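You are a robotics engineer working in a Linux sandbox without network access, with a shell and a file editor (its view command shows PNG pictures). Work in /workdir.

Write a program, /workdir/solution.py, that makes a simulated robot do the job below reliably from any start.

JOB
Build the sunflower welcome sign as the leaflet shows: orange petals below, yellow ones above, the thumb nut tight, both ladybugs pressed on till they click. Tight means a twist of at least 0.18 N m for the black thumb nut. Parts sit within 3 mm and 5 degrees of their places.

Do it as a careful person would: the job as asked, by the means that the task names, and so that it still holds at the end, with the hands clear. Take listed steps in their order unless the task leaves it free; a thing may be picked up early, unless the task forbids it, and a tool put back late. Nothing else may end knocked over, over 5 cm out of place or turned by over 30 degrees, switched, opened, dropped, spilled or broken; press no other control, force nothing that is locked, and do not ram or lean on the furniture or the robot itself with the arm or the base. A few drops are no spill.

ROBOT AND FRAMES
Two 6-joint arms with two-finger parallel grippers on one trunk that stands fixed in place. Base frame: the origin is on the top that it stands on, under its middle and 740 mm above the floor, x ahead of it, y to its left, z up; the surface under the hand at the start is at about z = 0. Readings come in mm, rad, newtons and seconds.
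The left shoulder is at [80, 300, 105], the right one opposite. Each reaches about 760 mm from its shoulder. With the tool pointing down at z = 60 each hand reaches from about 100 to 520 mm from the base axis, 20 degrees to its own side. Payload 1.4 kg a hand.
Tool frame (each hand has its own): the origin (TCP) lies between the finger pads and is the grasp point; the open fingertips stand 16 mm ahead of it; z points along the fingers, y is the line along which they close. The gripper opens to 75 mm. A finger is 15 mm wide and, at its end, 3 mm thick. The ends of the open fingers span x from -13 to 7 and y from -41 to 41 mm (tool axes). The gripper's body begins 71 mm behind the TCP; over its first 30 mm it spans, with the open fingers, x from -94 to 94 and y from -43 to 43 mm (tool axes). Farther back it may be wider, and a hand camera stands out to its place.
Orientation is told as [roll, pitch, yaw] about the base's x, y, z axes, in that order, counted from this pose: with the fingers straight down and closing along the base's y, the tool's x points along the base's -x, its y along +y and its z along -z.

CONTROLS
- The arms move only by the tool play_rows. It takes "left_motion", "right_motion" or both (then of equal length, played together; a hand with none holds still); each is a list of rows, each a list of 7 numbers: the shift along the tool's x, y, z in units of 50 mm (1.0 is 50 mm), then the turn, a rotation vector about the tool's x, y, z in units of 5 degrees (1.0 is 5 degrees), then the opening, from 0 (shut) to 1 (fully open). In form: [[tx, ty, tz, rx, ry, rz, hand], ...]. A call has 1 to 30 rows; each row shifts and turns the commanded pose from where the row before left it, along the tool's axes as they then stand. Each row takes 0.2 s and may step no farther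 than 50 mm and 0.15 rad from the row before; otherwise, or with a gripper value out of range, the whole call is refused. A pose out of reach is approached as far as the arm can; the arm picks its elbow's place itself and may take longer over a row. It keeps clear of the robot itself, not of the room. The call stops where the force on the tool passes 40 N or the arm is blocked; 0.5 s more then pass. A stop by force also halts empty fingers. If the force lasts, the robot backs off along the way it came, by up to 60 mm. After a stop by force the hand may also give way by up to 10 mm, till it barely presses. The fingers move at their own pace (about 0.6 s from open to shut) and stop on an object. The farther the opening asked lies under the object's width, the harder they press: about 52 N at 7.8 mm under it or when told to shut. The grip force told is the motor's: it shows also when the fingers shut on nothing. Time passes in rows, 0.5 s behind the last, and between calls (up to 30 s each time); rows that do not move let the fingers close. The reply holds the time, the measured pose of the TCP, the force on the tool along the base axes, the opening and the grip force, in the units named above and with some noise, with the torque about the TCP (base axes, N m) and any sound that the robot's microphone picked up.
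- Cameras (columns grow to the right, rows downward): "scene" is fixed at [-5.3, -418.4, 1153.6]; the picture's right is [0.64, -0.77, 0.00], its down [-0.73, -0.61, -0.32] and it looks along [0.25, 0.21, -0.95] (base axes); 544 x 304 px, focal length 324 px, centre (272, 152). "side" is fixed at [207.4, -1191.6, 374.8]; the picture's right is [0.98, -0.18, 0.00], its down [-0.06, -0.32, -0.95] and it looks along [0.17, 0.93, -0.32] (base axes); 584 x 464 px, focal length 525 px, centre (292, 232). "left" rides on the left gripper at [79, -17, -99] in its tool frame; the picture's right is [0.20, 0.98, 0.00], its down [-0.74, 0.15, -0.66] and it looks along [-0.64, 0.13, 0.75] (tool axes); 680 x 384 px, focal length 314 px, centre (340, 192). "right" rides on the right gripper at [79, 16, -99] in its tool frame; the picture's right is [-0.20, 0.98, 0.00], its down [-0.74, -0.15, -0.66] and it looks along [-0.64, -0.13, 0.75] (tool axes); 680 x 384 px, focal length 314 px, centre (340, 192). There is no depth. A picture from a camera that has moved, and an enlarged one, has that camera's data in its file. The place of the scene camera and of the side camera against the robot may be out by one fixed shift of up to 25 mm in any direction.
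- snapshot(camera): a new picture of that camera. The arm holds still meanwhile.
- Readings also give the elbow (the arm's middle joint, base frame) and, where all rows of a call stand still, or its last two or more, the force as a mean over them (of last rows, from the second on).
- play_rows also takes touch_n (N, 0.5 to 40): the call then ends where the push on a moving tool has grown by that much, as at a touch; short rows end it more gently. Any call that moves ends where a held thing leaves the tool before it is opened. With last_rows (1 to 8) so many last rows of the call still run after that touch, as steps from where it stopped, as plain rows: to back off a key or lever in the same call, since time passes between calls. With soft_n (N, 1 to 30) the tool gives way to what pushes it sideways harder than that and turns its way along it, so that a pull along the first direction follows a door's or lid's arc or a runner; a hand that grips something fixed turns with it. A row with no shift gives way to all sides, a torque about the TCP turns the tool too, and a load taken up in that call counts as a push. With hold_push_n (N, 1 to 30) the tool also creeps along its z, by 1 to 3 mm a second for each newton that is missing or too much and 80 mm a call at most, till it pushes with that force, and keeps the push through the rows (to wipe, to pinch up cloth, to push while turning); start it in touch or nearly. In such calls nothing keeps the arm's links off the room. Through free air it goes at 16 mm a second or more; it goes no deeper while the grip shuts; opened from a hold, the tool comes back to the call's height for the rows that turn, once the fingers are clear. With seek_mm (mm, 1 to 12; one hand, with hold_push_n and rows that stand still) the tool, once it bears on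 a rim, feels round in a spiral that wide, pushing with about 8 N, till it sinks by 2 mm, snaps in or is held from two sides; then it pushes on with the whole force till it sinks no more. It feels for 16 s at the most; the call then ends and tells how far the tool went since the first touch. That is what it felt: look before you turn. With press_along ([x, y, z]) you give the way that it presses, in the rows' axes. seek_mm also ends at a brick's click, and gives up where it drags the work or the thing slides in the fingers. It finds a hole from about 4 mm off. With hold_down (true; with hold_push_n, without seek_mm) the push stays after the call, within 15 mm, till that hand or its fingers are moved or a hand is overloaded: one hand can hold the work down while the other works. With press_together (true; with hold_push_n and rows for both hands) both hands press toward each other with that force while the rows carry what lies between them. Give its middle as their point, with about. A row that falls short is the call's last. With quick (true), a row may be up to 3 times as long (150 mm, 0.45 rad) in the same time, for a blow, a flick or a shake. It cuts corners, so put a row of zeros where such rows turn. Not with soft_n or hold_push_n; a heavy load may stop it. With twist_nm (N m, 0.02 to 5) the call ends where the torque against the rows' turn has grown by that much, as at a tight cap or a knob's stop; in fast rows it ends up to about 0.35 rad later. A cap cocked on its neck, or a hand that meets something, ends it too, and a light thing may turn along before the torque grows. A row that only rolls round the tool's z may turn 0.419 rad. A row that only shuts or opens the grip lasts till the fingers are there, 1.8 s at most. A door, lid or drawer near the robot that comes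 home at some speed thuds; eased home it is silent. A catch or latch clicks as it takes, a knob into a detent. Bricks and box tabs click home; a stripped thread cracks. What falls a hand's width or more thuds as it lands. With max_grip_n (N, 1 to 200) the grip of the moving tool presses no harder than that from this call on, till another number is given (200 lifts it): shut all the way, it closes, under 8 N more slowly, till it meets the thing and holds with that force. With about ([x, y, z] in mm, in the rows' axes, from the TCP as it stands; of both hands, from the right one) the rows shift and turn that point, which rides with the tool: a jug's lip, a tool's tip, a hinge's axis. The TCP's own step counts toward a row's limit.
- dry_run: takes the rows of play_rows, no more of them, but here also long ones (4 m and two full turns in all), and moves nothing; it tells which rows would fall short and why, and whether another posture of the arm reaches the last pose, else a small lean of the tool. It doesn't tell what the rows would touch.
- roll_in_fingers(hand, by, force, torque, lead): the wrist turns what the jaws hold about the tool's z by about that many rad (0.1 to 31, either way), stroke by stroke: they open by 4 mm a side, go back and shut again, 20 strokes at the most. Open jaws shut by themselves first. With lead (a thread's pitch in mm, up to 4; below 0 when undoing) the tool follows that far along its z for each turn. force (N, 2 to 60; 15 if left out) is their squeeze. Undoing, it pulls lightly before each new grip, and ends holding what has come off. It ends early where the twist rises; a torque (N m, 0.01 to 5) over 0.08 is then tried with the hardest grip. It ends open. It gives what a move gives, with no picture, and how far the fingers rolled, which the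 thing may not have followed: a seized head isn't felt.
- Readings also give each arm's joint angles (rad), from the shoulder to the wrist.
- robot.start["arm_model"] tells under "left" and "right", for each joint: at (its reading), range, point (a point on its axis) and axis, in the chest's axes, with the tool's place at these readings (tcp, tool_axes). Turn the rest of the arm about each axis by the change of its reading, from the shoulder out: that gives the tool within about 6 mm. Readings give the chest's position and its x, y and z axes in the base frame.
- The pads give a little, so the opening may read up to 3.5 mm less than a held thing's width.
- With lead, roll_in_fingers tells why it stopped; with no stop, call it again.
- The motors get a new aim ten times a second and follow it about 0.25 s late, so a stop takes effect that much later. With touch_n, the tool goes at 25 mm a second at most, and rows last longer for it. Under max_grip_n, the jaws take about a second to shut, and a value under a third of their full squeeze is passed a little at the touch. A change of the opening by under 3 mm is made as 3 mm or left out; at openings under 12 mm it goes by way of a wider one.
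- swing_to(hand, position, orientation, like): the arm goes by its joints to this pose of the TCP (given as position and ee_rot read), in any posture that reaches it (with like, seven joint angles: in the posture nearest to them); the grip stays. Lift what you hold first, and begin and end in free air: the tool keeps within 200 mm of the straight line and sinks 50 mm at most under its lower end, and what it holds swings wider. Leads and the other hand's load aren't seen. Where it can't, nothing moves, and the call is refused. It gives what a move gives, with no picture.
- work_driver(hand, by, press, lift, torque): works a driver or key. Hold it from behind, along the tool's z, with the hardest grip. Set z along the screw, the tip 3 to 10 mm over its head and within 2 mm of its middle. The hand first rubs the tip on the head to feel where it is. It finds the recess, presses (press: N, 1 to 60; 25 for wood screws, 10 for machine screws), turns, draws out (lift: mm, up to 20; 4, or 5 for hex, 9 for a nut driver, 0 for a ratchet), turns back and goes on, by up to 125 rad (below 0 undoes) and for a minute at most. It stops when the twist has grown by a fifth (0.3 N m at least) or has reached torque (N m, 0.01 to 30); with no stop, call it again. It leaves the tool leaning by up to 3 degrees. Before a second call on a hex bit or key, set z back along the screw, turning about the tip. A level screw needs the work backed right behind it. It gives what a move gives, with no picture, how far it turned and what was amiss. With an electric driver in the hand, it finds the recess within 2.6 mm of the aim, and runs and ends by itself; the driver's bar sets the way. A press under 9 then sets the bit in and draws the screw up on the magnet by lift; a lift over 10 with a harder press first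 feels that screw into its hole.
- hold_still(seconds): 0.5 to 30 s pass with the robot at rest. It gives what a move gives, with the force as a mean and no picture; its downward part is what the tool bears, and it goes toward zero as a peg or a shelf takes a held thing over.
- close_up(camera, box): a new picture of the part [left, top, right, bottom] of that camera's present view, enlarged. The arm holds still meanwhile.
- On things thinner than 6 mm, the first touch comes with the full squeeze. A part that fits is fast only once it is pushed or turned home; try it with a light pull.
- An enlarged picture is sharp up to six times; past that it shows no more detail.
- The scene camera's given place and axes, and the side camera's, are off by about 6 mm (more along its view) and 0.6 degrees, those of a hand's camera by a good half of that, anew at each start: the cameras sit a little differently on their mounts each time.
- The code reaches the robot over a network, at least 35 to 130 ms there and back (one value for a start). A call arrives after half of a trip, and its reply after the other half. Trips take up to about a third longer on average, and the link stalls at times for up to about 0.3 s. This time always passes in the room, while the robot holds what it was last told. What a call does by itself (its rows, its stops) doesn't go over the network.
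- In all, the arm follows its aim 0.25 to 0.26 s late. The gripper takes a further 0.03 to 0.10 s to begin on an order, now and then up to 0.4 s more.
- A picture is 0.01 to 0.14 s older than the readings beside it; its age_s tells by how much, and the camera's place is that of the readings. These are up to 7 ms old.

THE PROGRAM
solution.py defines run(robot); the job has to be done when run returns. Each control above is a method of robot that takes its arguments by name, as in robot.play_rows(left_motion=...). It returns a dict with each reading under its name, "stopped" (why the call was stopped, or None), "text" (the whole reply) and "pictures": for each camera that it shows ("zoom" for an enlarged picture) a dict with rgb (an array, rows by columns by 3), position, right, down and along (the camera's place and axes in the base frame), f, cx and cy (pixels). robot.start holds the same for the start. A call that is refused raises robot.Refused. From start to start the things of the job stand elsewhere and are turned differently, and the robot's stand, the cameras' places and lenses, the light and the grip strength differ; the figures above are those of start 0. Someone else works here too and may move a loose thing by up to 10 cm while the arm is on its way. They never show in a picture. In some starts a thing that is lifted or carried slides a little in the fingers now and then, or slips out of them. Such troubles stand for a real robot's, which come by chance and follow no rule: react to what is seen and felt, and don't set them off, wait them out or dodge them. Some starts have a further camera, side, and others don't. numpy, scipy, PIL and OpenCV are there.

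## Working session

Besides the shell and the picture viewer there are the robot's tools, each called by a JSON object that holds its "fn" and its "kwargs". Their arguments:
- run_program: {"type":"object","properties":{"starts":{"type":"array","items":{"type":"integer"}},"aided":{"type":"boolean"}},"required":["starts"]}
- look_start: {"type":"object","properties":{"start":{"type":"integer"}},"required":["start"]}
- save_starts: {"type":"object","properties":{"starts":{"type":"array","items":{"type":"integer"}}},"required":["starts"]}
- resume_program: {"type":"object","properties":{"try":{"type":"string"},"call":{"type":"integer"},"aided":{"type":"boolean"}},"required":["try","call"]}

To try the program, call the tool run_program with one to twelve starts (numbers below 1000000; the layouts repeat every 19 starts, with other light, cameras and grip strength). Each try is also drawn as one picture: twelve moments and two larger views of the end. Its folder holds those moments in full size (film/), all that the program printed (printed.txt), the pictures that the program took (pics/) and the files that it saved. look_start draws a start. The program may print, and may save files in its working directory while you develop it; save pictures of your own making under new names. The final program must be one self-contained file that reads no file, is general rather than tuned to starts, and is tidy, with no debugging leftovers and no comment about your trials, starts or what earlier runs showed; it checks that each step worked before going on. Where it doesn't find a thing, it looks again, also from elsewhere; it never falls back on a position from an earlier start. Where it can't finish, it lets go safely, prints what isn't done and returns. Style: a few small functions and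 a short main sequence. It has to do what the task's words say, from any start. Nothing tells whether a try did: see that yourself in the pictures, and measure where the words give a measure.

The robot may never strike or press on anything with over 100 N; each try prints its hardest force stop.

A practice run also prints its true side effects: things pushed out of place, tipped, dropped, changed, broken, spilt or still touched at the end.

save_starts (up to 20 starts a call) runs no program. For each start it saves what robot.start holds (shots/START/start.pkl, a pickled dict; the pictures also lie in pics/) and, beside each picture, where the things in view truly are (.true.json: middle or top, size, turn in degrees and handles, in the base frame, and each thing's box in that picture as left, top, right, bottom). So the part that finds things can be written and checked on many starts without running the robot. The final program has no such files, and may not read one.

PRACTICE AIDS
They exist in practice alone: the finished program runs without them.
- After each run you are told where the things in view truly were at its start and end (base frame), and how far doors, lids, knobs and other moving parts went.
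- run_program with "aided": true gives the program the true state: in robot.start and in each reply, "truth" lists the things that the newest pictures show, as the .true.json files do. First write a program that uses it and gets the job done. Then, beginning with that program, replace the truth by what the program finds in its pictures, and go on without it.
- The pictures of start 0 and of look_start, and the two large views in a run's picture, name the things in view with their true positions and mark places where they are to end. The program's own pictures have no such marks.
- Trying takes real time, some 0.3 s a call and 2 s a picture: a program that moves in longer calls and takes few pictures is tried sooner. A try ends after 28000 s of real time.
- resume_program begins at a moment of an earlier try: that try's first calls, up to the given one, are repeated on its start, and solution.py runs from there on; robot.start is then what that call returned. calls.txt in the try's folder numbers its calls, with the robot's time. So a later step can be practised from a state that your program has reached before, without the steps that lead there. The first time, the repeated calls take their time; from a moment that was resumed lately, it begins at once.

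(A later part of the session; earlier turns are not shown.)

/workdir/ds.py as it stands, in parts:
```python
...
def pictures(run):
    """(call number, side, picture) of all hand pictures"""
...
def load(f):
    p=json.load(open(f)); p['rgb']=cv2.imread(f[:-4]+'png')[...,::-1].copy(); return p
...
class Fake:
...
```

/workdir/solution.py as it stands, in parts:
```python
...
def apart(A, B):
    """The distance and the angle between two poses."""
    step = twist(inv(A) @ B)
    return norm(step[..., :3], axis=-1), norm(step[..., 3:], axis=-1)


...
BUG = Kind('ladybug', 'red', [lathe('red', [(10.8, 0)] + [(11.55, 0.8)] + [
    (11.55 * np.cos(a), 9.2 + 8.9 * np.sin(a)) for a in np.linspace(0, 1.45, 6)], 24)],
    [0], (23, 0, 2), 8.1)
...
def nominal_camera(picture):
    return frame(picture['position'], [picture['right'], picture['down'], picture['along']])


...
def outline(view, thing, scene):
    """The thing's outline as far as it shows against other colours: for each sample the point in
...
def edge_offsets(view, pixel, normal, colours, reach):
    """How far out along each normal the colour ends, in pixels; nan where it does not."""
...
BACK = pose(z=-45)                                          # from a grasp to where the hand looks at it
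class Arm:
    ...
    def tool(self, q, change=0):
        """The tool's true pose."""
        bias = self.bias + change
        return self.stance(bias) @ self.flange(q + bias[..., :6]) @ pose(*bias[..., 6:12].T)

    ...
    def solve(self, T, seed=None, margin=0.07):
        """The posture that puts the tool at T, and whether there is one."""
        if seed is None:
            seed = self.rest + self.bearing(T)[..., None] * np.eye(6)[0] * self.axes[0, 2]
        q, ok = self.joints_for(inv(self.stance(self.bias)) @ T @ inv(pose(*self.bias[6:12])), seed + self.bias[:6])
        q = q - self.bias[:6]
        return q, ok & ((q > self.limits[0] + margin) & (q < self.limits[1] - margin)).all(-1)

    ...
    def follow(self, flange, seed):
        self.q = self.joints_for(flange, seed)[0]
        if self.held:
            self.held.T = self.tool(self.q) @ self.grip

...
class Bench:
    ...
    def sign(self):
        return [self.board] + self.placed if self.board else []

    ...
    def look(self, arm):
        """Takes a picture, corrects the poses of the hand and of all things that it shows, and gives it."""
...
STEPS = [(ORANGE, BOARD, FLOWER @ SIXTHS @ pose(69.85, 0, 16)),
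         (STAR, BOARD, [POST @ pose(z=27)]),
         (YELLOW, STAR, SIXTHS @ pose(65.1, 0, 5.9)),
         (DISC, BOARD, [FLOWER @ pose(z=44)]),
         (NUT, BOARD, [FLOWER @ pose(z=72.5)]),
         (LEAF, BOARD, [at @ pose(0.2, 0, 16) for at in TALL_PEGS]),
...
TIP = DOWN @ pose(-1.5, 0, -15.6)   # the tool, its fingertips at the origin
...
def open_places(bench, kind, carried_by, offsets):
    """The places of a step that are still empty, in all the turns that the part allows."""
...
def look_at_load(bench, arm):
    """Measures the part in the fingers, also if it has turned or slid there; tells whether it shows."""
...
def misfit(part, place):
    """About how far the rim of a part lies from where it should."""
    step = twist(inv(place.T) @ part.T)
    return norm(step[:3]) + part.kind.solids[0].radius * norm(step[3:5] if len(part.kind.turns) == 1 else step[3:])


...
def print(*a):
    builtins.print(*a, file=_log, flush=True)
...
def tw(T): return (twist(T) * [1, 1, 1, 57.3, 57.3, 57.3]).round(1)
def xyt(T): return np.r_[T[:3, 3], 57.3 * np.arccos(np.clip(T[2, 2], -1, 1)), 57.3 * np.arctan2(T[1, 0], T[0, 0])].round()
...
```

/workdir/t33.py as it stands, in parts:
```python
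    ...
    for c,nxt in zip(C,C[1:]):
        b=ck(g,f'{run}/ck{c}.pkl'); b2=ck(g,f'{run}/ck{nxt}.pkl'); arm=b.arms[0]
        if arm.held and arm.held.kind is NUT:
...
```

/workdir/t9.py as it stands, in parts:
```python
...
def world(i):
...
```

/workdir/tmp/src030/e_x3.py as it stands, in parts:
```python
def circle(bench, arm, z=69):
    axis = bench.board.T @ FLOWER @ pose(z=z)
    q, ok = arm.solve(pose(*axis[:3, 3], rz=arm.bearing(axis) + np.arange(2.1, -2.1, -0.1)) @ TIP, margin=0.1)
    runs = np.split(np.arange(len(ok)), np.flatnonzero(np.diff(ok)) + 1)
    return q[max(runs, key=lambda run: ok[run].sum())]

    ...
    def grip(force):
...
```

```bash
cd /workdir; cat ld.py; echo ------; cat ds.py; echo -----; cat t41.py; echo -----; cat t42.py; echo ----; cat t44.py; echo ----; cat t45.py; echo; cat ed.py; cat lg.sh sm.sh; ls runs | tail -40
```

```text
import runpy, types, os, pickle, numpy as np
def world(sol):
    cwd=os.getcwd(); os.chdir('/workdir/tmp')
    g={}; exec(compile(open(os.path.join(cwd,sol)).read(),sol,'exec'),g); os.chdir(cwd)
    import builtins; g['print']=builtins.print
    return g
class R: start={}
def ck(g,path): return g['restore'](R(),path)
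------
from ld import *
import glob, json, cv2
def pictures(run):
    """(call number, side, picture) of all hand pictures"""
    calls=[l.split() for l in open(run+'/calls.txt')]
    snaps=[int(c[0]) for c in calls if c[3]=='snapshot']
    pics=[f for f in glob.glob(run+'/pics/*.json') if f.endswith(('right.json','left.json','scene.json','side.json')) and '/000_' not in f]
    pics.sort(key=lambda f:int(os.path.basename(f).split('_')[0]))
    assert len(pics)==len(snaps),(len(pics),len(snaps))
    for c,f in zip(snaps,pics):
        if f.endswith(('right.json','left.json')): yield c,int(f.endswith('left.json')),f
def load(f):
    p=json.load(open(f)); p['rgb']=cv2.imread(f[:-4]+'png')[...,::-1].copy(); return p
def cks(run): return sorted(int(s.split('ck')[-1][:-4]) for s in glob.glob(run+'/ck*.pkl'))
class Fake:
    def __init__(s,p,side): s.p,s.side=p,side
    def snapshot(s,camera): return {'pictures':{camera:s.p}}
def lasts(g,run):
    """bench at each checkpoint, with the arm and the picture taken right before it"""
    P={c:(a,f) for c,a,f in pictures(run)}
    for c in cks(run):
        if c in P:
            b=ck(g,f'{run}/ck{c}.pkl'); arm=b.arms[P[c][0]]
            if arm.held: continue
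            arm.robot=Fake(load(P[c][1]),arm.side)
            yield c,b,arm
def firsts(g,run):
    """bench at each checkpoint, with the arm set for the first hand picture after it"""
    P=list(pictures(run)); C=cks(run)
    for c,nxt in zip(C,C[1:]+[10**6]):
        k=[p for p in P if c<p[0]<=nxt]
        if not k: continue
        b=ck(g,f'{run}/ck{c}.pkl')
        if any(a.held for a in b.arms): continue
        p=load(k[0][2]); arm=b.arms[k[0][1]]; arm.robot=Fake(p,arm.side); arm.width=56
        arm.q=arm.solve(g['nominal_camera'](p)@np.linalg.inv(arm.mount))[0]
        yield c,b,arm
-----
import sys; from ds import *
g=world('solution.py'); g['draw']=lambda *a:None; g['print']=lambda *a:None
pose=g['pose']
def allasts(run):
    P={c:(a,f) for c,a,f in pictures(run)}
    for c in cks(run):
        if c in P: yield c,P[c]
for s in sys.argv[1:]:
    run=f'runs/030_start{s}'
    for c,(a,f) in allasts(run):
        out=[]
        for shift in (0,25,60):
            b=ck(g,f'{run}/ck{c}.pkl'); arm=b.arms[a]; b.shunned=[]
            if not b.board_lost and (c%5 or not b.placed): break
            arm.robot=Fake(load(f),arm.side); was=b.board_lost
            for t in b.sign(): t.T=pose(shift*.7,shift*.7)@t.T
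            cv=g['colour_votes']; n=[-1]
            def spy(view,colour,known,points):
                r=cv(view,colour,known,points)
                if colour=='blue': n[0]=(int((r<0).sum()))
                return r
            g['colour_votes']=spy
            try: b.look(arm); r='ok'
            except g['Setback']: r='ALARM'
            g['colour_votes']=cv
            out.append(f'{r} {b.board.support:.2f}/{b.board.edges:.0f} n{n[0]}')
        if out: print(s,c,was,' | '.join(out),flush=True)
-----
import sys; from ds import *
g=world('solution.py'); g['draw']=lambda *a:None; g['print']=lambda *a:None
pose=g['pose']; tiles=[]
for s in sys.argv[1:]:
    run=f'runs/030_start{s}'
    P={c:(a,f) for c,a,f in pictures(run)}
    for c in cks(run):
        if c not in P: continue
        b=ck(g,f'{run}/ck{c}.pkl'); a,f=P[c]; arm=b.arms[a]; b.shunned=[]
        if arm.held or len(b.placed) not in (14,15): continue
        nut=[t for t in b.placed+b.strays if t.kind is g['NUT']]
        fake=not nut
        if fake:
            if b.loose and b.board_lost: continue
            nut=[g['Thing'](g['NUT'],b.board.T@g['FLOWER']@pose(z=72.5))]
        nut=nut[0]
        if nut in b.placed: b.placed.remove(nut)
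        b.strays=[nut]
        arm.robot=Fake(load(f),arm.side)
        view=b.look(arm)
        point,pixel,normal,length,colours=g['outline'](view,nut,b.sign()+[nut]+view.blockers)
        if not len(point): continue
        o=g['edge_offsets'](view,pixel,normal,colours,2); o3=g['edge_offsets'](view,pixel,normal,colours,3)
        print(s,c,'FAKE' if fake else '',round(nut.support,2),int(nut.edges),[round(length[np.abs(x)<t].sum()/length.sum(),2) for x,t in ((o,1.2),(o,1.6),(o,2.2),(o3,3.2))])
        m=pixel.mean(0).astype(int); x0,y0=max(m[0]-55,0),max(m[1]-55,0)
        im=np.zeros((110,110,3),np.uint8); cr=view.rgb[y0:y0+110,x0:x0+110,::-1]; im[:cr.shape[0],:cr.shape[1]]=(255*(cr/255)**.6)
        im=cv2.resize(im,None,fx=3,fy=3,interpolation=cv2.INTER_CUBIC)
        for p,oo in zip(pixel,o): cv2.circle(im,tuple(int(v) for v in (p-[x0,y0]+.5)*3),1,(255,255,0) if abs(oo)<1.2 else (0,255,255) if abs(oo)<3 else (255,0,255),-1)
        tiles.append(im[::-1,::-1])
while len(tiles)%5: tiles.append(0*tiles[0])
cv2.imwrite('tmp/m.png',np.vstack([np.hstack(tiles[i:i+5]) for i in range(0,min(len(tiles),15),5)]))
----
import sys,time; from ds import *
import re
g=world('solution.py'); globals().update({k:v for k,v in g.items() if k not in('load','ck','pictures','run','G')})
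run='runs/031_start52'
for l in open(run+'/log.txt'):
    if l.startswith('== checkpoint'): c=int(l.split()[-1])
    if 'left cost 1.5' in l: break
b=ck(g,f'{run}/ck{c}.pkl'); arm=b.arms[0]; b.setbacks=0
P=open_places(b,*STEPS[0]); print(len(P),xyt(P[0].T), b.extent[ConvexHull(b.extent).vertices].round())
for ref in (list(arm.refused),[]):
    arm.refused=ref
    print(seat_costs(b,arm,ORANGE,P,grasps(ORANGE)))
T=P[0].T@grasps(ORANGE)[8:]
q,ok=arm.solve(np.array([pose(z=4)@T,pose(z=25.5)@T])); print(ok,q[0].round(2),arm.room(q,51,b.things()).round(1))
print(table_costs(b,arm,ORANGE,some_of(free_spots(b,ORANGE))).min(0))
last=ck(g,f'{run}/ck{cks(run)[-1]}.pkl'); print(last.extent[ConvexHull(last.extent).vertices].round())
for c in cks(run):
    b=ck(g,f'{run}/ck{c}.pkl')
    off=[(t.kind.name,xyt(t.T)[:2],round(t.support,2)) for t in b.loose if t.T[1,3]>280]
    if off: print(c,off); break
----
import sys,time; from ds import *
from scipy.optimize import differential_evolution
g=world('solution.py'); globals().update({k:v for k,v in g.items() if k not in('load','ck','pictures','run','G')})
b=ck(g,'runs/031_start52/ck2.pkl'); arm=b.arms[0]
D=pickle.load(open('runs/032_start52/probe.pkl','rb'))
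y=np.array([d[0] for d in D]); Q=np.array([d[1] for d in D])
C,Rr=arm.spheres(Q,75)
room=arm.room(Q,75,b.fixed)
cl=(clearance(C,b.fixed,Rr+60)-Rr).min(1)
print('my clearance of refused:',np.percentile(cl[y>0],[5,25,50,75,95,100]).round(),' allowed:',np.percentile(cl[y==0],[0,5,25,50,75,95]).round())
T=arm.tool(Q)
def seg(P,a,b_):
    d=b_-a; t=np.clip(((P-a)*d).sum(-1)/(d*d).sum(-1),0,1); return norm(P-a-t[...,None]*d,axis=-1)
A=np.array([60,-300,0.])
# model: base capsule (height h) against k balls on the hand
def gap(p):
    h=p[0]; balls=p[1:].reshape(-1,4)
    P=carry(T,balls[:,:3]); return (seg(P,A,A+[0,0,h])-balls[:,3]).min(1)
def loss(p):
    gp=gap(p); return np.mean(np.where(y>0,np.abs(-gp-y).clip(0,25)*.15+(gp+2).clip(0,15),(2-gp).clip(0,15)))
for k in (2,3):
    r=differential_evolution(loss,[(30,200)]+[(-120,120),(-40,40),(-220,20),(30,140)]*k,seed=1,maxiter=400,popsize=12,tol=1e-4,polish=False)
    gp=gap(r.x); print(k,round(r.fun,2),r.x.round(),'errors',((gp>0)&(y>0)).sum(),((gp<=0)&(y==0)).sum())
for R in (50,60,70,80):
  for H in (110,130,150,170):
    c=(clearance(C,[Thing(Kind('',None,[lathe(None,[(R,0),(R,H)],at=pose(60,-300))],None),pose())],Rr+60)-Rr).min(1)
    print((R,H),int(((c>2.5)&(y>0)).sum()),int(((c<=2.5)&(y==0)).sum()),end=' | ')
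  print()
q=np.array([1.32,-0.43,2.63,0.32,1.66,0.19]); T=arm.tool(q)[None]; print(gap(r.x)); C,Rr=arm.spheres(q,46); c=clearance(C,b.fixed,Rr+60)-Rr; print(c.min(),carry(inv(T[0]),C)[c.argmin()],C[c.argmin()],C[-4:].round())

def sub(f,a,b):
    s=open(f).read(); assert s.count(a)==1,(f,a,s.count(a)); open(f,'w').write(s.replace(a,b))
def between(f,a,b,new):
    s=open(f).read(); i=s.index(a); j=s.index(b,i) if b else len(s); open(f,'w').write(s[:i]+new+s[j:])
A,B,C,D,E_,F=[f'src/{n}.py' for n in 'a_shapes b_vision c_arm d_bench e_job f_do'.split()]
#!/bin/bash
grep -v -e '^   fit' -e checkpoint -e '^chest' -e 'joints allow a turn.*\]$' $1/log.txt | uniq | sed -E 's/time: [0-9.]+ \| right_position.*(elbow: [^|]*\|)//; s/the commanded pose is now the measured one//; s/chest axes: \[\[[^|]*\]\]//; s/chest position: [^|]*\|//; s/ +/ /g' | cut -c1-${2:-200}
#!/bin/bash
# setbacks per run
for d in runs/$1_start*; do echo "== $d $(grep -c DONE $d/log.txt) done"; grep -e '^Trying' -e '^TIME' -e '^CLEAR' $d/log.txt | cut -c1-95 | sed 's/Trying again: //' | uniq -c | sed -E 's/ +/ /g' | tr '\n' ';'; echo; done
028_start7
028_start8
028_start9
029_start0
029_start1
029_start10
029_start12
029_start13
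029_start16
029_start18
029_start2
029_start3
029_start4
029_start5
029_start8
030_start0
030_start1
030_start10
030_start13
030_start2
030_start3
030_start4
030_start5
030_start6
030_start7
030_start8
030_start9
031_start39
031_start42
031_start45
031_start46
031_start49
031_start50
031_start51
031_start52
031_start53
031_start54
031_start55
031_start56
032_start52
```

```bash
cd /workdir; for s in 49 53 39; do echo "=== $s"; awk '/DONE leaf 2/{f=1} f' runs/031_start$s/log.txt | cut -c1-190 | head -45; done
```

```text
=== 49
DONE leaf 2 2078.6
== checkpoint 791
ladybug right cost 1.7 [ 462. -142.   -0.    0.   -0.] r 432 grip [  0.  -0.   2.   0. 120.] open 34 t 2078.6
   fit140 [-0.2  0.3  0.8 -0.  -0.  -0.1] [-0.   0.4  0.   0.   0.  -0.1] bo0.26/361 or0.82/199 or0.78/25 st0.00/19 ye0.50/12 ye0.89/168 ye1.00/125 se0.71/169 th0.58/155 la0.61/152
    width 21.4 grip [ -0.   0.   3.   0. 120.]
== checkpoint 803
   fit141 [-0.5  0.2  0.9  0.1  0.  -0.1] [ 0.2  0.6  0.  -0.  -0.  -0.2] bo0.09/309 or0.78/223 st0.20/22 ye0.85/128 ye1.00/92 se0.53/169 th1.00/35 la0.49/140
  seat [ 357. -277.   27.    0.  -31.] grip [  0.  -1.   8.   2. 120.] 0.96 t 2112.8
   fit142 [-0.2  0.  -0.4 -0.   0.  -0.2] [ 0.1  0.1 -0.   0.   0.  -0.2] bo0.87/438 or0.84/145 or1.00/20 or0.90/109 or0.83/142 ye0.86/144 ye1.00/163 ye1.00/59 se0.95/57 le0.83/337 le0.41/28
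   fit143 [-0.  -0.  -0.1 -0.  -0.  -0.1] [-0.  -0.  -0.   0.   0.  -0.1] bo0.95/336 or0.88/146 or1.00/12 or0.92/109 or0.88/131 ye0.98/151 ye1.00/172 ye1.00/35 se0.95/58 le0.87/361 le0.34/28
   fit144 [ 0.7  0.1 -0.3 -0.1 -0.   0. ] [-0.3 -0.1 -0.   0.  -0.   0. ] bo0.90/377 or0.86/147 or1.00/12 or0.92/105 or0.85/127 ye0.97/147 ye1.00/163 ye1.00/39 se1.00/8 le0.86/372 le0.39/299
   fit145 [-0.2 -0.3 -0.2  0.  -0.  -0.1] [ 0.1 -0.1 -0.  -0.  -0.  -0.1] bo0.92/398 or0.85/134 or0.81/103 or0.82/135 ye0.98/134 ye1.00/160 ye1.00/46 se0.92/50 le0.85/388 le0.41/290 la0.74/1
    lined [-1.5  0.6 10.8 -0.1  0.2  0.3] 0.74 [-1.  4.  5. -0. -2. -4.]
      sink [ 0.4  0.8  6.1  0.2 -0.4 -0.2] [-0.1, 0.5, 1.6] 2143.2
      sink [ 0.4  0.3  6.1 -0.1 -0.4 -0.1] [0.0, 0.4, 2.6] 2151.1
      sink [ 1.1 -0.2  5.7  0.2 -0.5 -0.2] [0.5, 0.2, 3.1] 2159.1
      sink [ 0.6 -0.1 -0.1 -0.1 -0.1 -0.1] [1.1, -0.1, 0.8] 2169.3
    down True [ 1.4  1.  -0.1 -0.1 -0.1 -0.9] [1.1, -0.1, 0.8]
    HEARD : snap 2173.5
    PRESS 20 True 2173.5
   fit146 [-0.2 -0.1 -0.  -0.   0.1 -0. ] [-0.3 -0.2 -0.   0.   0.   0.1] bo0.95/531 or0.92/133 or1.00/21 or0.98/125 or0.83/141 or0.73/55 ye0.97/135 ye0.99/1 ye1.00/165 ye0.28/51 ye1.00/136 
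    sits 6.8 [ 1.7 -2.6  5.6 -1.6 -0.7 -0.1] 0.96 156
Trying again: the ladybug may not sit right
== checkpoint 827
   fit147 [ 1.3  1.8  0.1 -0.1  0.4 -0.1] [ 0.5  0.  -0.   0.  -0.   0. ] bo0.88/581 or0.98/47 or0.96/52 or0.91/29 or0.92/105 ye1.00/188 ye0.77/15 ye1.00/84 ye0.92/124 se0.93/283 th0.66/160 
   fit148 [ 1.  -0.4  0.2  0.   0.3  0. ] [-0.1  0.3  0.   0.  -0.   0.1] bo0.87/543 or0.89/99 or0.96/91 or1.00/22 ye1.00/200 ye1.00/131 se0.95/187 th0.59/42 le0.83/256
   fit149 [ 0.1  0.9 -0.7 -0.2 -0.1 -0.1] [-0.  -0.3 -0.  -0.   0.  -0.1] bo0.92/677 or1.00/30 le0.90/329 le0.75/322
  HUNT150 ladybug [ 357. -280.   33.    2.  -31.] -> [ 355. -277.   26.   21.  144.] 0.79 294 2211.5
    sits 8.1 [  1.9   0.5  -1.4   2.5 -21.2  -4.9] 0.79 156
ladybug right cost 6.8 [ 355. -277.   26.   21.  144.] r 295 grip [ -1.   0.   3.  11. 180.] open 34 t 2211.5
   fit151 [-0.8  0.6  0.2 -0.1 -0.2  0.1] [ 0.2 -0.3  0.  -0.   0.   0. ] bo0.99/611 le1.00/398 la0.89/152
    width 21.9 grip [  -0.    0.    4.   12. -180.]
== checkpoint 852
   fit152 [-0.2 -0.9 -0.5  0.1 -0.  -0. ] [-0.3  0.1 -0.  -0.   0.   0. ] bo0.02/702 le0.03/320 la0.60/153
  seat [ 356. -278.   27.    0.  179.] grip [  -0.   -0.    6.   11. -180.] 0.84 t 2252.6
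   fit153 [ 0.8  2.   3.5  0.   0.  -0.2] [ 0.6  0.2  0.   0.  -0.  -0.1] bo0.01/609 or0.05/165 ye0.71/273 le0.65/371 la0.94/142
Trying again: the board does not show
== checkpoint 859
Trying again: the board is not in sight
== checkpoint 871
Trying again: the board is not in sight
== checkpoint 882
Trying again: the board is not in sight
== checkpoint 891
Trying again: the board is not in sight
=== 53
DONE leaf 2 2361.3
== checkpoint 944
ladybug right cost 2.1 [ 488. -473.   -0.    0.   -0.] r 461 grip [ 0.  0.  2.  0. 90.] open 34 t 2361.3
   fit164 [-0.2  0.6 -0.5 -0.  -0.  -0. ] [ 0.1  0.3 -0.   0.  -0.  -0. ] bo0.70/293 or0.26/91 or0.75/38 st0.51/53 ye0.98/111 ye0.45/24 ye0.41/32 se0.72/129 th1.00/12 le0.70/281 la0.60/147
    width 21.1 grip [-0. -0.  3.  0. 90.]
== checkpoint 956
   fit165 [ 0.1  0.1  0.3 -0.1 -0.  -0. ] [-0.1  0.   0.   0.  -0.   0. ] bo0.57/325 or0.04/61 or0.87/68 st0.00/36 ye1.00/111 ye0.58/43 se0.80/87 le0.72/304 la0.55/128
  seat [ 341. -372.   27.    0.    0.] grip [-1. -1.  6.  2. 90.] 0.99 t 2395.1
   fit166 [ 0.1  0.  -0.9  0.1 -0.1 -0.1] [-0.1  0.2 -0.  -0.  -0.  -0.1] bo0.94/498 or0.81/137 or1.00/31 or0.98/98 or0.91/148 ye1.00/33 ye1.00/168 ye0.92/151 se0.95/98 le0.93/336 le0.46/300
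   fit167 [ 0.  -0.1 -0.2  0.  -0.1 -0. ] [-0. -0. -0. -0. -0. -0.] bo0.98/411 or0.77/125 or1.00/16 or0.96/104 or0.89/153 ye1.00/173 ye0.98/154 se0.97/98 le0.94/354 le0.37/301 la0.65/133
    lined [ 0.6 -0.5 14.2  0.1  0.  -0. ] 0.86 [ 1.  3.  4.  1. -1. -1.]
      sink [ 0.3 -0.4 -0.3  0.1 -0.1  0.1] [-0.9, -0.1, 0.0] 2419.1
    down True [ 0.3 -0.4 -0.3  0.1 -0.1  0.1] [-0.9, -0.1, 0.0]
    HEARD : snap 2423.3
    PRESS 20 True 2423.3
   fit168 [-0.8 -0.2 -0.6  0.  -0.  -0.1] [-0.1  0.  -0.  -0.   0.  -0. ] bo0.95/528 or0.70/145 or1.00/38 or0.90/117 or0.95/140 ye0.00/2 ye1.00/76 ye1.00/148 ye0.97/149 se0.91/71 le1.00/368 
    sits 6.9 [-0.4 -3.   5.7 -0.9  1.6  0. ] 1.0 151
Trying again: the ladybug may not sit right
== checkpoint 970
   fit169 [-0.6  0.5 -0.5  0.   0.1 -0.2] [ 0.2  0.1 -0.  -0.   0.  -0.2] bo0.86/330 or0.66/132 or0.00/5 or1.00/23 or0.93/94 or1.00/5 or0.87/85 ye1.00/73 ye1.00/141 ye1.00/61 ye0.66/16 ye1.0
   fit170 [-0.5  1.  -0.4 -0.2  0.  -0. ] [ 0.5  0.1 -0.   0.   0.   0.1] bo0.85/468 or0.96/118 or0.93/24 or0.87/59 or0.67/16 or0.94/165 ye0.97/111 ye0.99/110 ye0.71/21 ye0.96/146 ye0.99/159
   fit171 [ 0.4  1.   0.5  0.1  0.1 -0.1] [ 0.5 -0.3  0.   0.   0.   0. ] bo0.86/397 or1.00/40 le0.83/285 le1.00/29 th0.32/73 th0.40/64
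  HUNT172 ladybug [ 340. -375.   33.    2.    0.] -> [ 340. -375.   26.   20.  -71.] 0.86 249 2444.0
    sits 7.7 [  1.4  -1.2  -1.2 -11.3 -17.1 -12.9] 0.86 151
ladybug right cost 5.2 [ 340. -375.   26.   20.  -71.] r 289 grip [ -1.   1.   3.  16. -30.] open 34 t 2444.0
   fit173 [-0.8 -0.4  0.3  0.1  0.1  0.1] [-0.4  0.   0.  -0.  -0.   0.2] bo0.77/606 or0.95/223 ye1.00/141 le0.79/369 le0.59/308 la0.77/89
    width 21.4 grip [ -1.   1.   4.  16. -30.]
== checkpoint 993
   fit174 [ 0.2  0.6 -0.1 -0.  -0.  -0.1] [ 0.  -0.2  0.   0.   0.  -0.1] bo0.17/667 or0.00/242 ye0.00/119 le0.06/353 le0.02/323 la0.83/141 th0.05/197
Trying again: the board is not where it was
== checkpoint 995
   fit175 [  0.3   4.4 -32.4  -0.2   0.1  -1.8] bo0.31/668 or0.37/64 or0.10/63 ye0.30/82 ye1.00/94 se0.65/80 le0.00/14 le0.47/189
Trying again: the board is not where it was
== checkpoint 1006
   fit176 [ -2.9   4.8 -24.9  -0.1  -0.   -1.5] bo0.30/586 or0.20/62 or0.00/34 ye0.39/74 ye0.79/76 se0.17/35 le0.00/30 le0.28/129
Trying again: the board is not where it was
== checkpoint 1017
   fit177 [ -2.5  -3.1 -17.6  -0.1  -0.1   1.7] bo0.31/579 or0.00/62 or0.00/33 ye0.30/65 ye0.38/75 se0.00/5 le0.29/140
Trying again: the board is not where it was
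== checkpoint 1026
Trying again: the board is not in sight
== checkpoint 1037
Trying again: the board is not in sight
== checkpoint 1048
Trying again: the board is not in sight
=== 39
DONE leaf 2 2141.9
== checkpoint 840
ladybug right cost 1.6 [ 197. -694.   -0.    0.    0.] r 417 grip [-0.  0.  2.  0. 30.] open 34 t 2141.9
   fit152 [ 0.3  0.1 -0.3 -0.1 -0.1  0. ] [-0.1 -0.  -0.  -0.  -0.   0.1] bo0.91/315 or0.61/13 or0.64/107 ye1.00/64 ye1.00/23 le0.94/135 la0.51/93 la0.56/145
    width 21.6 grip [ 0.  0.  4.  0. 30.]
== checkpoint 852
   fit153 [ 0.1 -0.3 -0.2 -0.  -0.   0.1] [-0.2 -0.1 -0.  -0.  -0.   0. ] bo0.92/287 or0.62/50 ye0.73/11 le0.87/180 la0.59/134 la0.70/70
  seat [ 329. -422.   27.    0.   -2.] grip [-2. -0.  7.  3. 30.] 0.89 t 2174.8
   fit154 [ 0.5  0.5  0.1 -0.2  0.2  0. ] [-0.1  0.2 -0.   0.  -0.   0. ] bo0.94/537 or0.90/183 or0.91/154 or1.00/57 ye0.98/293 ye1.00/187 ye1.00/89 se0.91/239 le0.99/347 la0.81/146
   fit155 [ 0.2  0.4 -0.  -0.1  0.2  0. ] [ 0.  0. -0.  0. -0.  0.] bo0.94/506 or0.86/274 or0.91/165 or1.00/51 ye0.99/310 ye0.95/191 ye1.00/87 se0.89/200 le0.98/357 la0.71/146
    lined [ 0.2 -0.7 12.  -0.1 -0.1  0. ] 0.71 [-1.  5.  2. -2. -1. -1.]
      sink [-0.5  0.   3.2 -0.1 -0.1  0.1] [0.3, -0.7, 2.3] 2197.5
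    down True [-0.5  0.   3.2 -0.1 -0.1  0.1] [0.3, -0.7, 2.3]
    PRESS 20 False 2201.8
    PRESS 30 False 2206.0
Trying again: the ladybug does not click
== checkpoint 864
   fit156 [ 0.5  0.  -0.1 -0.2  0.1 -0. ] [-0.2  0.1 -0.   0.  -0.   0. ] bo0.93/548 or0.84/195 or0.91/150 or1.00/59 ye1.00/281 ye0.97/181 ye1.00/84 se0.89/270 le0.99/335 la0.82/146
  seat [ 330. -422.   27.    0.   -2.] grip [-2.  0.  7.  3. 30.] 0.82 t 2208.4
   fit157 [ 0.1  0.2 -0.2 -0.1  0.  -0. ] [ 0.  0. -0.  0. -0. -0.] bo0.96/537 or0.87/182 or0.91/153 or1.00/56 ye0.98/291 ye1.00/185 ye1.00/88 se0.88/247 le0.99/349 la0.82/146
   fit158 [ 0.2 -0.  -0.2 -0.1  0.   0. ] [-0.1  0.  -0.   0.  -0.   0. ] bo0.98/496 or0.90/288 or0.90/161 or1.00/50 ye0.96/309 ye0.97/190 ye1.00/92 se0.89/205 le0.97/362 la0.73/146
    lined [-1.1  0.2 11.8 -0.1  0.  -0. ] 0.73 [ 0.  3.  6. -1.  0.  1.]
      sink [ 1.1 -0.8 -0.8 -0.1 -0.3  0.1] [-0.5, 0.3, -1.7] 2228.5
    down True [ 1.1 -0.8 -0.8 -0.1 -0.3  0.1] [-0.5, 0.3, -1.7]
    PRESS 20 False 2232.7
    HEARD : snap 2236.9
    PRESS 30 True 2236.9
   fit159 [-0.4  0.5 -0.4 -0.  -0.  -0.1] [ 0.   0.3 -0.  -0.   0.  -0. ] bo0.91/554 or0.73/109 or0.94/147 or0.96/63 ye0.98/275 ye0.94/186 ye1.00/65 se0.90/281 le0.96/387 la1.00/151
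    sits 5.6 [-2.9 -0.9  4.5 -0.4  0.3  0. ] 1.0 151
Trying again: the ladybug may not sit right
== checkpoint 880
   fit160 [ 0.2  1.1 -1.2 -0.2 -0.2 -0.1] [ 0.3 -0.1 -0.  -0.   0.  -0.1] bo0.94/587 or0.97/93 ye1.00/37 le0.89/313 la0.54/75
   fit161 [ 0.   1.4  0.2 -0.   0.2 -0.1] [0.4 0.3 0.  0.  0.  0.1] bo0.89/722 or0.89/115 or0.97/30 or0.93/37 or0.91/103 or0.96/145 ye0.95/107 ye0.98/87 ye0.00/3 ye0.99/141 ye1.00/187 se0.91
   fit162 [ 0.6  0.4 -0.1  0.1  0.1 -0.2] [ 0.4  0.1 -0.   0.   0.  -0. ] bo0.84/544 or0.95/146 or0.93/55 ye1.00/173 le0.75/223 le1.00/182 la0.77/42
  HUNT163 ladybug [ 327. -423.   32.    0.   -2.] -> [ 329. -422.   26.   17.   -8.] 0.85 279 2259.5
    sits 6.9 [-1.6  1.2 -1.2 10.7 13.3 -7.4] 0.85 151
ladybug right cost 6.2 [ 329. -422.   26.   17.   -8.] r 294 grip [  1.  -0.   3.  11. -30.] open 34 t 2259.5
   fit164 [-1.4 -0.1 -0.8 -0.1 -0.2  0.1] [-0.2 -0.6 -0.  -0.   0.   0.1] bo1.00/646 le0.93/384 la0.94/149
    width 21.3 grip [  1.  -1.   4.  12. -30.]
== checkpoint 903
   fit165 [ 1.  -0.   0.6 -0.   0.  -0. ] [ 0.2  0.4  0.  -0.  -0.   0. ] bo0.02/688 or0.00/32 le0.31/295 la0.78/147
  seat [ 330. -423.   27.    0.   88.] grip [  2.  -2.   4.  12. -30.] 0.78 t 2300.9
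   fit166 [ 0.8 -0.9  7.8 -0.3  0.4  0.4] [ 0.2 -0.6  0.   0.  -0.   0.2] bo0.27/353 or0.78/191 or0.00/23 st0.16/23 ye0.00/3 ye0.89/141 ye0.59/33 ye0.00/2 ye0.92/166 se0.52/314 th0.97/122 le
Trying again: the board does not show
== checkpoint 910
```

```bash
cd /workdir; cat > t46.py <<'EOF'
# replays the pictures of the ladybug and nut phases
import sys; from ds import *
sol=os.environ.get('SOL','solution.py')
g=world(sol); g['draw']=lambda *a:None; g['print']=lambda *a:None
globals().update({k:v for k,v in g.items() if k not in('load','ck','pictures','run','G','print')})
KIND=g[sys.argv[1]]; tiles=[]
def tile(view,t,b,label):
    point,pixel,normal,length,colours=outline(view,t,b.sign()+[t]+view.blockers)
    if not len(point): return 'no outline'
    o=edge_offsets(view,pixel,normal,colours,3)
    m=pixel.mean(0).astype(int); x0,y0=max(m[0]-45,0),max(m[1]-45,0)
    im=np.zeros((90,90,3),np.uint8); cr=view.rgb[y0:y0+90,x0:x0+90,::-1]; im[:cr.shape[0],:cr.shape[1]]=(255*(cr/255)**.7)
    im=cv2.resize(im,None,fx=2.5,fy=2.5,interpolation=cv2.INTER_CUBIC)
    for p,oo in zip(pixel,o): cv2.circle(im,tuple(int(v) for v in (p-[x0,y0]+.5)*2.5),1,(255,255,0) if abs(oo)<1.2 else (0,255,255) if abs(oo)<3 else (255,0,255),-1)
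    im=im[::-1,::-1].copy(); cv2.putText(im,label,(2,12),0,.42,(255,255,255),1); tiles.append(im)
    return f's{t.support:.2f}/{t.edges:.0f} med{np.nanmedian(o):+.1f}'
for run in sys.argv[2:]:
    run='runs/'+run.replace('/','_start'); P=list(pictures(run)); C=cks(run); n=0
    for c,nxt in zip(C,C[1:]+[10**6]):
        pics=[p for p in P if c<p[0]<=nxt]
        if not pics: continue
        b=ck(g,f'{run}/ck{c}.pkl'); b.shunned=[]
        if not ((len(b.placed)>=17 and len(b.placed)<19) if KIND is BUG else len(b.placed)==14) or b.board_lost or b.lost or b.strays: continue
        n+=1
        if n>int(os.environ.get('N',5)): break
        holder=[a for a in b.arms if a.held]; out=[]
        if not holder: pics=pics[:1]
        try:
          for k,(call,a,f) in enumerate(pics):
            arm=b.arms[a]; p=load(f); arm.robot=Fake(p,arm.side)
            arm.follow(nominal_camera(p)@inv(arm.mount), arm.solve(nominal_camera(p)@inv(arm.mount))[0])
            lab=f'{run[7:8]}/{run.split("start")[1]} {call}'
            if not holder:
                arm.width=KIND.grip[0]+11; view=b.look(arm); tool=arm.tool(arm.q)@inv(BACK)
                T=[t for t in b.loose+b.glimpses[-5:] if t.kind is KIND and apart(t.T,tool)[0]<45]
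                out.append('table '+(tile(view,T[0],b,lab+' table') if T else 'NOT FOUND'))
            else:
                nb=ck(g,f'{run}/ck{nxt}.pkl') if nxt<10**6 else None
                if k==len(pics)-1 and k and nb and not any(x.held for x in nb.arms) and (nb.strays or len(nb.placed)>len(b.placed)):
                    part=arm.held; goal=(nb.strays or nb.placed[-1:])[0].goal
                    place=min(open_places(b,*STEPS[6 if KIND is BUG else 4]),key=lambda q:apart(q.T,goal)[0]+apart(q.T,goal)[1])
                    part.T=place.T; b.strays=[part]; arm.held=None; arm.width+=9
                    view=b.look(arm); out.append(f'SEATED {misfit(part,place):.1f} {tw(inv(place.T)@part.T)[:3]} '+tile(view,part,b,lab+' seat'))
                else:
                    if not k: out.append(f'grip {xyt(inv(arm.grip)@inv(TIP))[:3]}')
                    seen=[]; lk=b.look; b.look=lambda a:(seen.append(lk(a)),seen[-1])[1]
                    look_at_load(b,arm); del b.look
                    out.append(f'{(inv(arm.grip)@inv(TIP))[:3,3].round(1)} '+tile(seen[0],arm.held,b,lab+' held'))
        except Setback as s: out.append(str(s))
        print(run[5:],c,' | '.join(out),flush=True)
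while len(tiles)%8: tiles.append(0*tiles[0])
cv2.imwrite(os.environ.get('OUT','tmp/m.png'),np.vstack([np.hstack(tiles[i:i+8]) for i in range(0,min(len(tiles),48),8)]))
EOF
export OMP_NUM_THREADS=1
(time python t46.py BUG 031/49 031/53 031/39 031/55 031/50) > tmp/a.txt 2>&1 &
OUT=tmp/m2.png python t46.py BUG 031/54 031/56 031/42 031/45 031/46 031/51 > tmp/b.txt 2>&1; wait; cat tmp/a.txt tmp/b.txt
```

```text
031_start49 791 table s0.60/152 med-0.7
031_start49 803 grip [-0.  0.  3.] | [ 0.1 -1.5  7.8] s0.96/140 med-0.1 | [ 0.3 -0.5  7.8] s0.74/140 med+0.3 | [-0.8 -1.1  7.7] s0.74/146 med+0.5 | [-0.8  1.   5.2] s0.98/143 med+0.2 | [-1.   1.   5.2] s0.73/144 med+0.4 | SEATED 6.9 [ 1.7 -2.6  5.6] s0.96/156 med+0.2
031_start49 852 grip [-0.  0.  4.] | [-0.2 -0.2  6.2] s0.84/156 med-0.2 | [-0.5 -0.2  6.2] s0.91/147 med-0.1
031_start49 1215 grip [-0.  0.  3.] | [ 1.4 -0.7  6.7] s0.72/143 med-0.1 | the board is not where it was
031_start49 1285 grip [-1. -0.  4.] | [-5.  -3.2 10.2] s0.88/168 med-0.0
031_start53 944 table s0.60/147 med-0.9
031_start53 956 grip [-0. -0.  3.] | [-0.7 -1.3  6.4] s0.99/128 med-0.1 | [ 0.  -0.6  6.4] s0.75/132 med+0.1 | [-0.2  1.   4.4] s0.86/133 med+0.3 | SEATED 6.9 [-0.4 -3.   5.7] s1.00/151 med+0.2
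031_start53 993 grip [-1.  1.  4.] | the board is not where it was
031_start39 840 table s0.56/145 med-1.0
031_start39 852 grip [0. 0. 4.] | [-2.2 -0.5  7.3] s0.89/134 med-0.1 | [-2.   0.5  7.3] s0.81/146 med+0.1 | [-2.   0.5  7.3] s0.71/146 med+0.1
031_start39 864 grip [-2.  0.  7.] | [-2.3  0.3  7.3] s0.82/146 med+0.2 | [-2.4  0.3  7.3] s0.82/146 med+0.1 | [-2.1  0.3  7.3] s0.73/146 med+0.1 | SEATED 5.6 [-2.9 -0.9  4.5] s1.00/151 med+0.1
031_start39 903 grip [ 1. -1.  4.] | [ 2.  -1.5  4.3] s0.78/147 med-0.5 | [ 2.8 -2.1  4.4] s0.82/153 med-0.6
031_start39 1032 grip [-0.  1.  3.] | [0.4 2.3 4.5] s0.87/127 med-0.1 | [0.4 1.3 4.5] s0.81/125 med-0.3
031_start55 792 table s0.56/210 med+0.1
031_start55 825 table s0.62/142 med-0.6
031_start55 837 grip [0. 0. 3.] | [2.3 3.  7.1] s0.93/125 med-0.3 | [2.4 3.  7.1] s0.75/124 med-0.2 | [1.9 2.1 7.1] s0.76/122 med+0.8
031_start55 850 grip [2. 2. 7.] | [2.5 2.9 7.1] s0.79/124 med-0.1 | [2.7 1.8 7.1] s0.76/137 med+0.0 | [2.7 1.8 7.1] s0.76/137 med-0.0 | [2.6 1.7 7.1] s0.88/137 med+0.1 | [2.7 1.8 7.1] s0.71/137 med+0.0
031_start55 867 grip [3. 2. 7.] | [2.7 1.8 7.1] s0.83/137 med+0.0 | [2.5 3.1 7.1] s0.96/126 med-0.3
031_start50 827 table s0.78/151 med-0.5
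031_start50 838 grip [ 0. -0.  3.] | [-0.3  1.   2.7] s0.86/149 med-0.3 | [-0.3  1.7  2.7] s0.87/152 med+0.0 | [-0.2  1.7  2.7] s0.91/152 med+0.1 | [-0.3  1.7  2.7] s0.95/152 med+0.1 | [-0.2  1.7  2.7] s0.95/152 med+0.1 | SEATED 4.2 [ 0.3 -1.8  3.7] s1.00/156 med+0.1
031_start50 858 table s0.68/144 med-0.7
031_start50 872 grip [-0. -1.  6.] | [-0.3  0.7  5.7] s0.77/149 med-0.2 | [-0.4  1.1  5.7] s0.83/156 med+0.1 | [-0.4  1.2  5.7] s0.86/156 med+0.3 | SEATED 3.9 [-0.5 -0.1  3.7] s0.98/149 med+0.1

real	0m56.293s
user	0m53.718s
sys	0m1.233s
031_start54 801 table s0.55/145 med-0.8
031_start54 813 grip [-0. -1.  4.] | [-0.6 -0.2  4.2] s0.78/142 med-0.5 | [-0.1 -0.3  4.2] s0.75/139 med-0.6 | [-0.1  0.5  4.2] s0.79/139 med-0.1 | SEATED 1.4 [-0.9  0.1  0.4] s0.89/143 med-0.0
031_start54 830 table s0.81/120 med-0.3
031_start54 857 table s0.97/137 med-0.6
031_start54 873 grip [4. 0. 9.] | [2.7 1.  9.3] s0.83/151 med+0.1 | [4.  0.9 9.3] s0.89/154 med+0.1
031_start56 891 table s0.72/143 med-0.4
031_start56 904 grip [-0. -1.  5.] | [-1.  -0.4  9.5] s0.78/153 med-0.2 | [-0.6  0.2  9.5] s0.75/137 med+0.0 | [-0.2  0.1  9.5] s0.82/141 med+0.3 | [-0.2  0.1  9.5] s0.79/141 med+0.2 | SEATED 1.3 [-0.7  0.4  0.2] s0.99/141 med-0.1
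031_start56 921 table s0.94/146 med+0.1
031_start56 936 grip [1. 0. 5.] | [-0.2  0.   5. ] s0.76/144 med-0.2 | [-0.3 -0.5  5. ] s0.88/141 med+0.1 | [-0.2 -0.5  5. ] s0.76/141 med+0.2 | SEATED 5.3 [ 0.6 -0.3  4.3] s0.96/143 med+0.1
031_start42 905 table s0.62/145 med-0.6
031_start42 918 grip [0. 0. 3.] | [2.2 2.5 6.3] s0.78/124 med-0.4 | [2.1 1.4 6.3] s0.66/131 med-0.1 | [2.1 1.4 6.3] s0.73/131 med-0.1 | [1.4 1.2 5.9] s0.81/132 med+0.0 | [1.2 1.2 5.9] s0.88/122 med+0.2 | SEATED 6.8 [2.2 2.3 5.6] s0.92/148 med+0.2
031_start42 948 table s1.00/127 med-0.1
031_start42 954 table s1.00/127 med+1.5
031_start42 969 table s0.78/139 med-0.4
031_start45 895 table s0.58/145 med-0.9
031_start45 907 grip [-0.  0.  4.] | [ 3.3 -0.6  7.3] s0.95/129 med-0.0 | [ 3.2 -0.4  7.3] s0.90/122 med+0.0 | [ 3.4 -0.5  7.3] s0.82/125 med+0.0 | [ 3.4 -0.7  7.3] s0.69/126 med+0.1 | SEATED 4.2 [ 1.  -0.5  3.6] s0.92/147 med+0.2
031_start45 923 table s0.98/139 med-0.2
031_start45 938 grip [4. 0. 9.] | [3.4 1.3 9.1] s0.89/159 med+0.5 | [3.7 1.2 9. ] s0.70/155 med+0.4
031_start45 948 table s0.60/153 med-0.9
031_start46 944 table s0.68/158 med-1.0
031_start46 974 grip [ 1. -2.  7.] | [ 2.4 -3.3  5.2] s0.86/140 med+0.0 | [ 2.4 -3.6  5.2] s0.81/155 med-0.0 | [ 2.4 -3.6  5.2] s0.78/155 med-0.0 | SEATED 0.7 [0.  0.3 0.3] s0.86/150 med-0.1
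031_start46 990 table s0.97/133 med-0.0
031_start46 1005 grip [ 2. -4.  9.] | [ 3.4 -5.2  7. ] s0.79/130 med+0.1 | [ 3.5 -5.5  6.9] s0.81/158 med+0.0
031_start46 1016 table s0.78/142 med-0.6
031_start51 833 table s0.78/143 med-0.8
031_start51 844 grip [0. 0. 3.] | [-0.2 -0.7  2.9] s0.71/139 med-0.4 | [-0.5 -0.9  2.9] s0.95/142 med-0.2 | [-0.5 -0.9  2.9] s0.98/142 med-0.1 | [-0.5 -0.9  3. ] s0.96/145 med-0.1 | [-0.6 -0.9  3. ] s0.89/147 med-0.1 | SEATED 2.6 [0.1 0.9 2.3] s0.94/145 med+0.1
031_start51 863 table s0.89/143 med-0.2
031_start51 876 grip [1. 1. 4.] | [0.5 0.2 4.3] s0.85/144 med-0.1 | [0.4 0.  4.3] s0.97/144 med+0.1 | [0.4 0.  4.3] s0.94/147 med+0.0 | [0.4 0.  4.3] s0.95/147 med+0.0 | [0.4 0.  4.3] s0.94/147 med-0.0 | SEATED 2.8 [ 0.2 -0.1  2.6] s1.00/144 med+0.1
```

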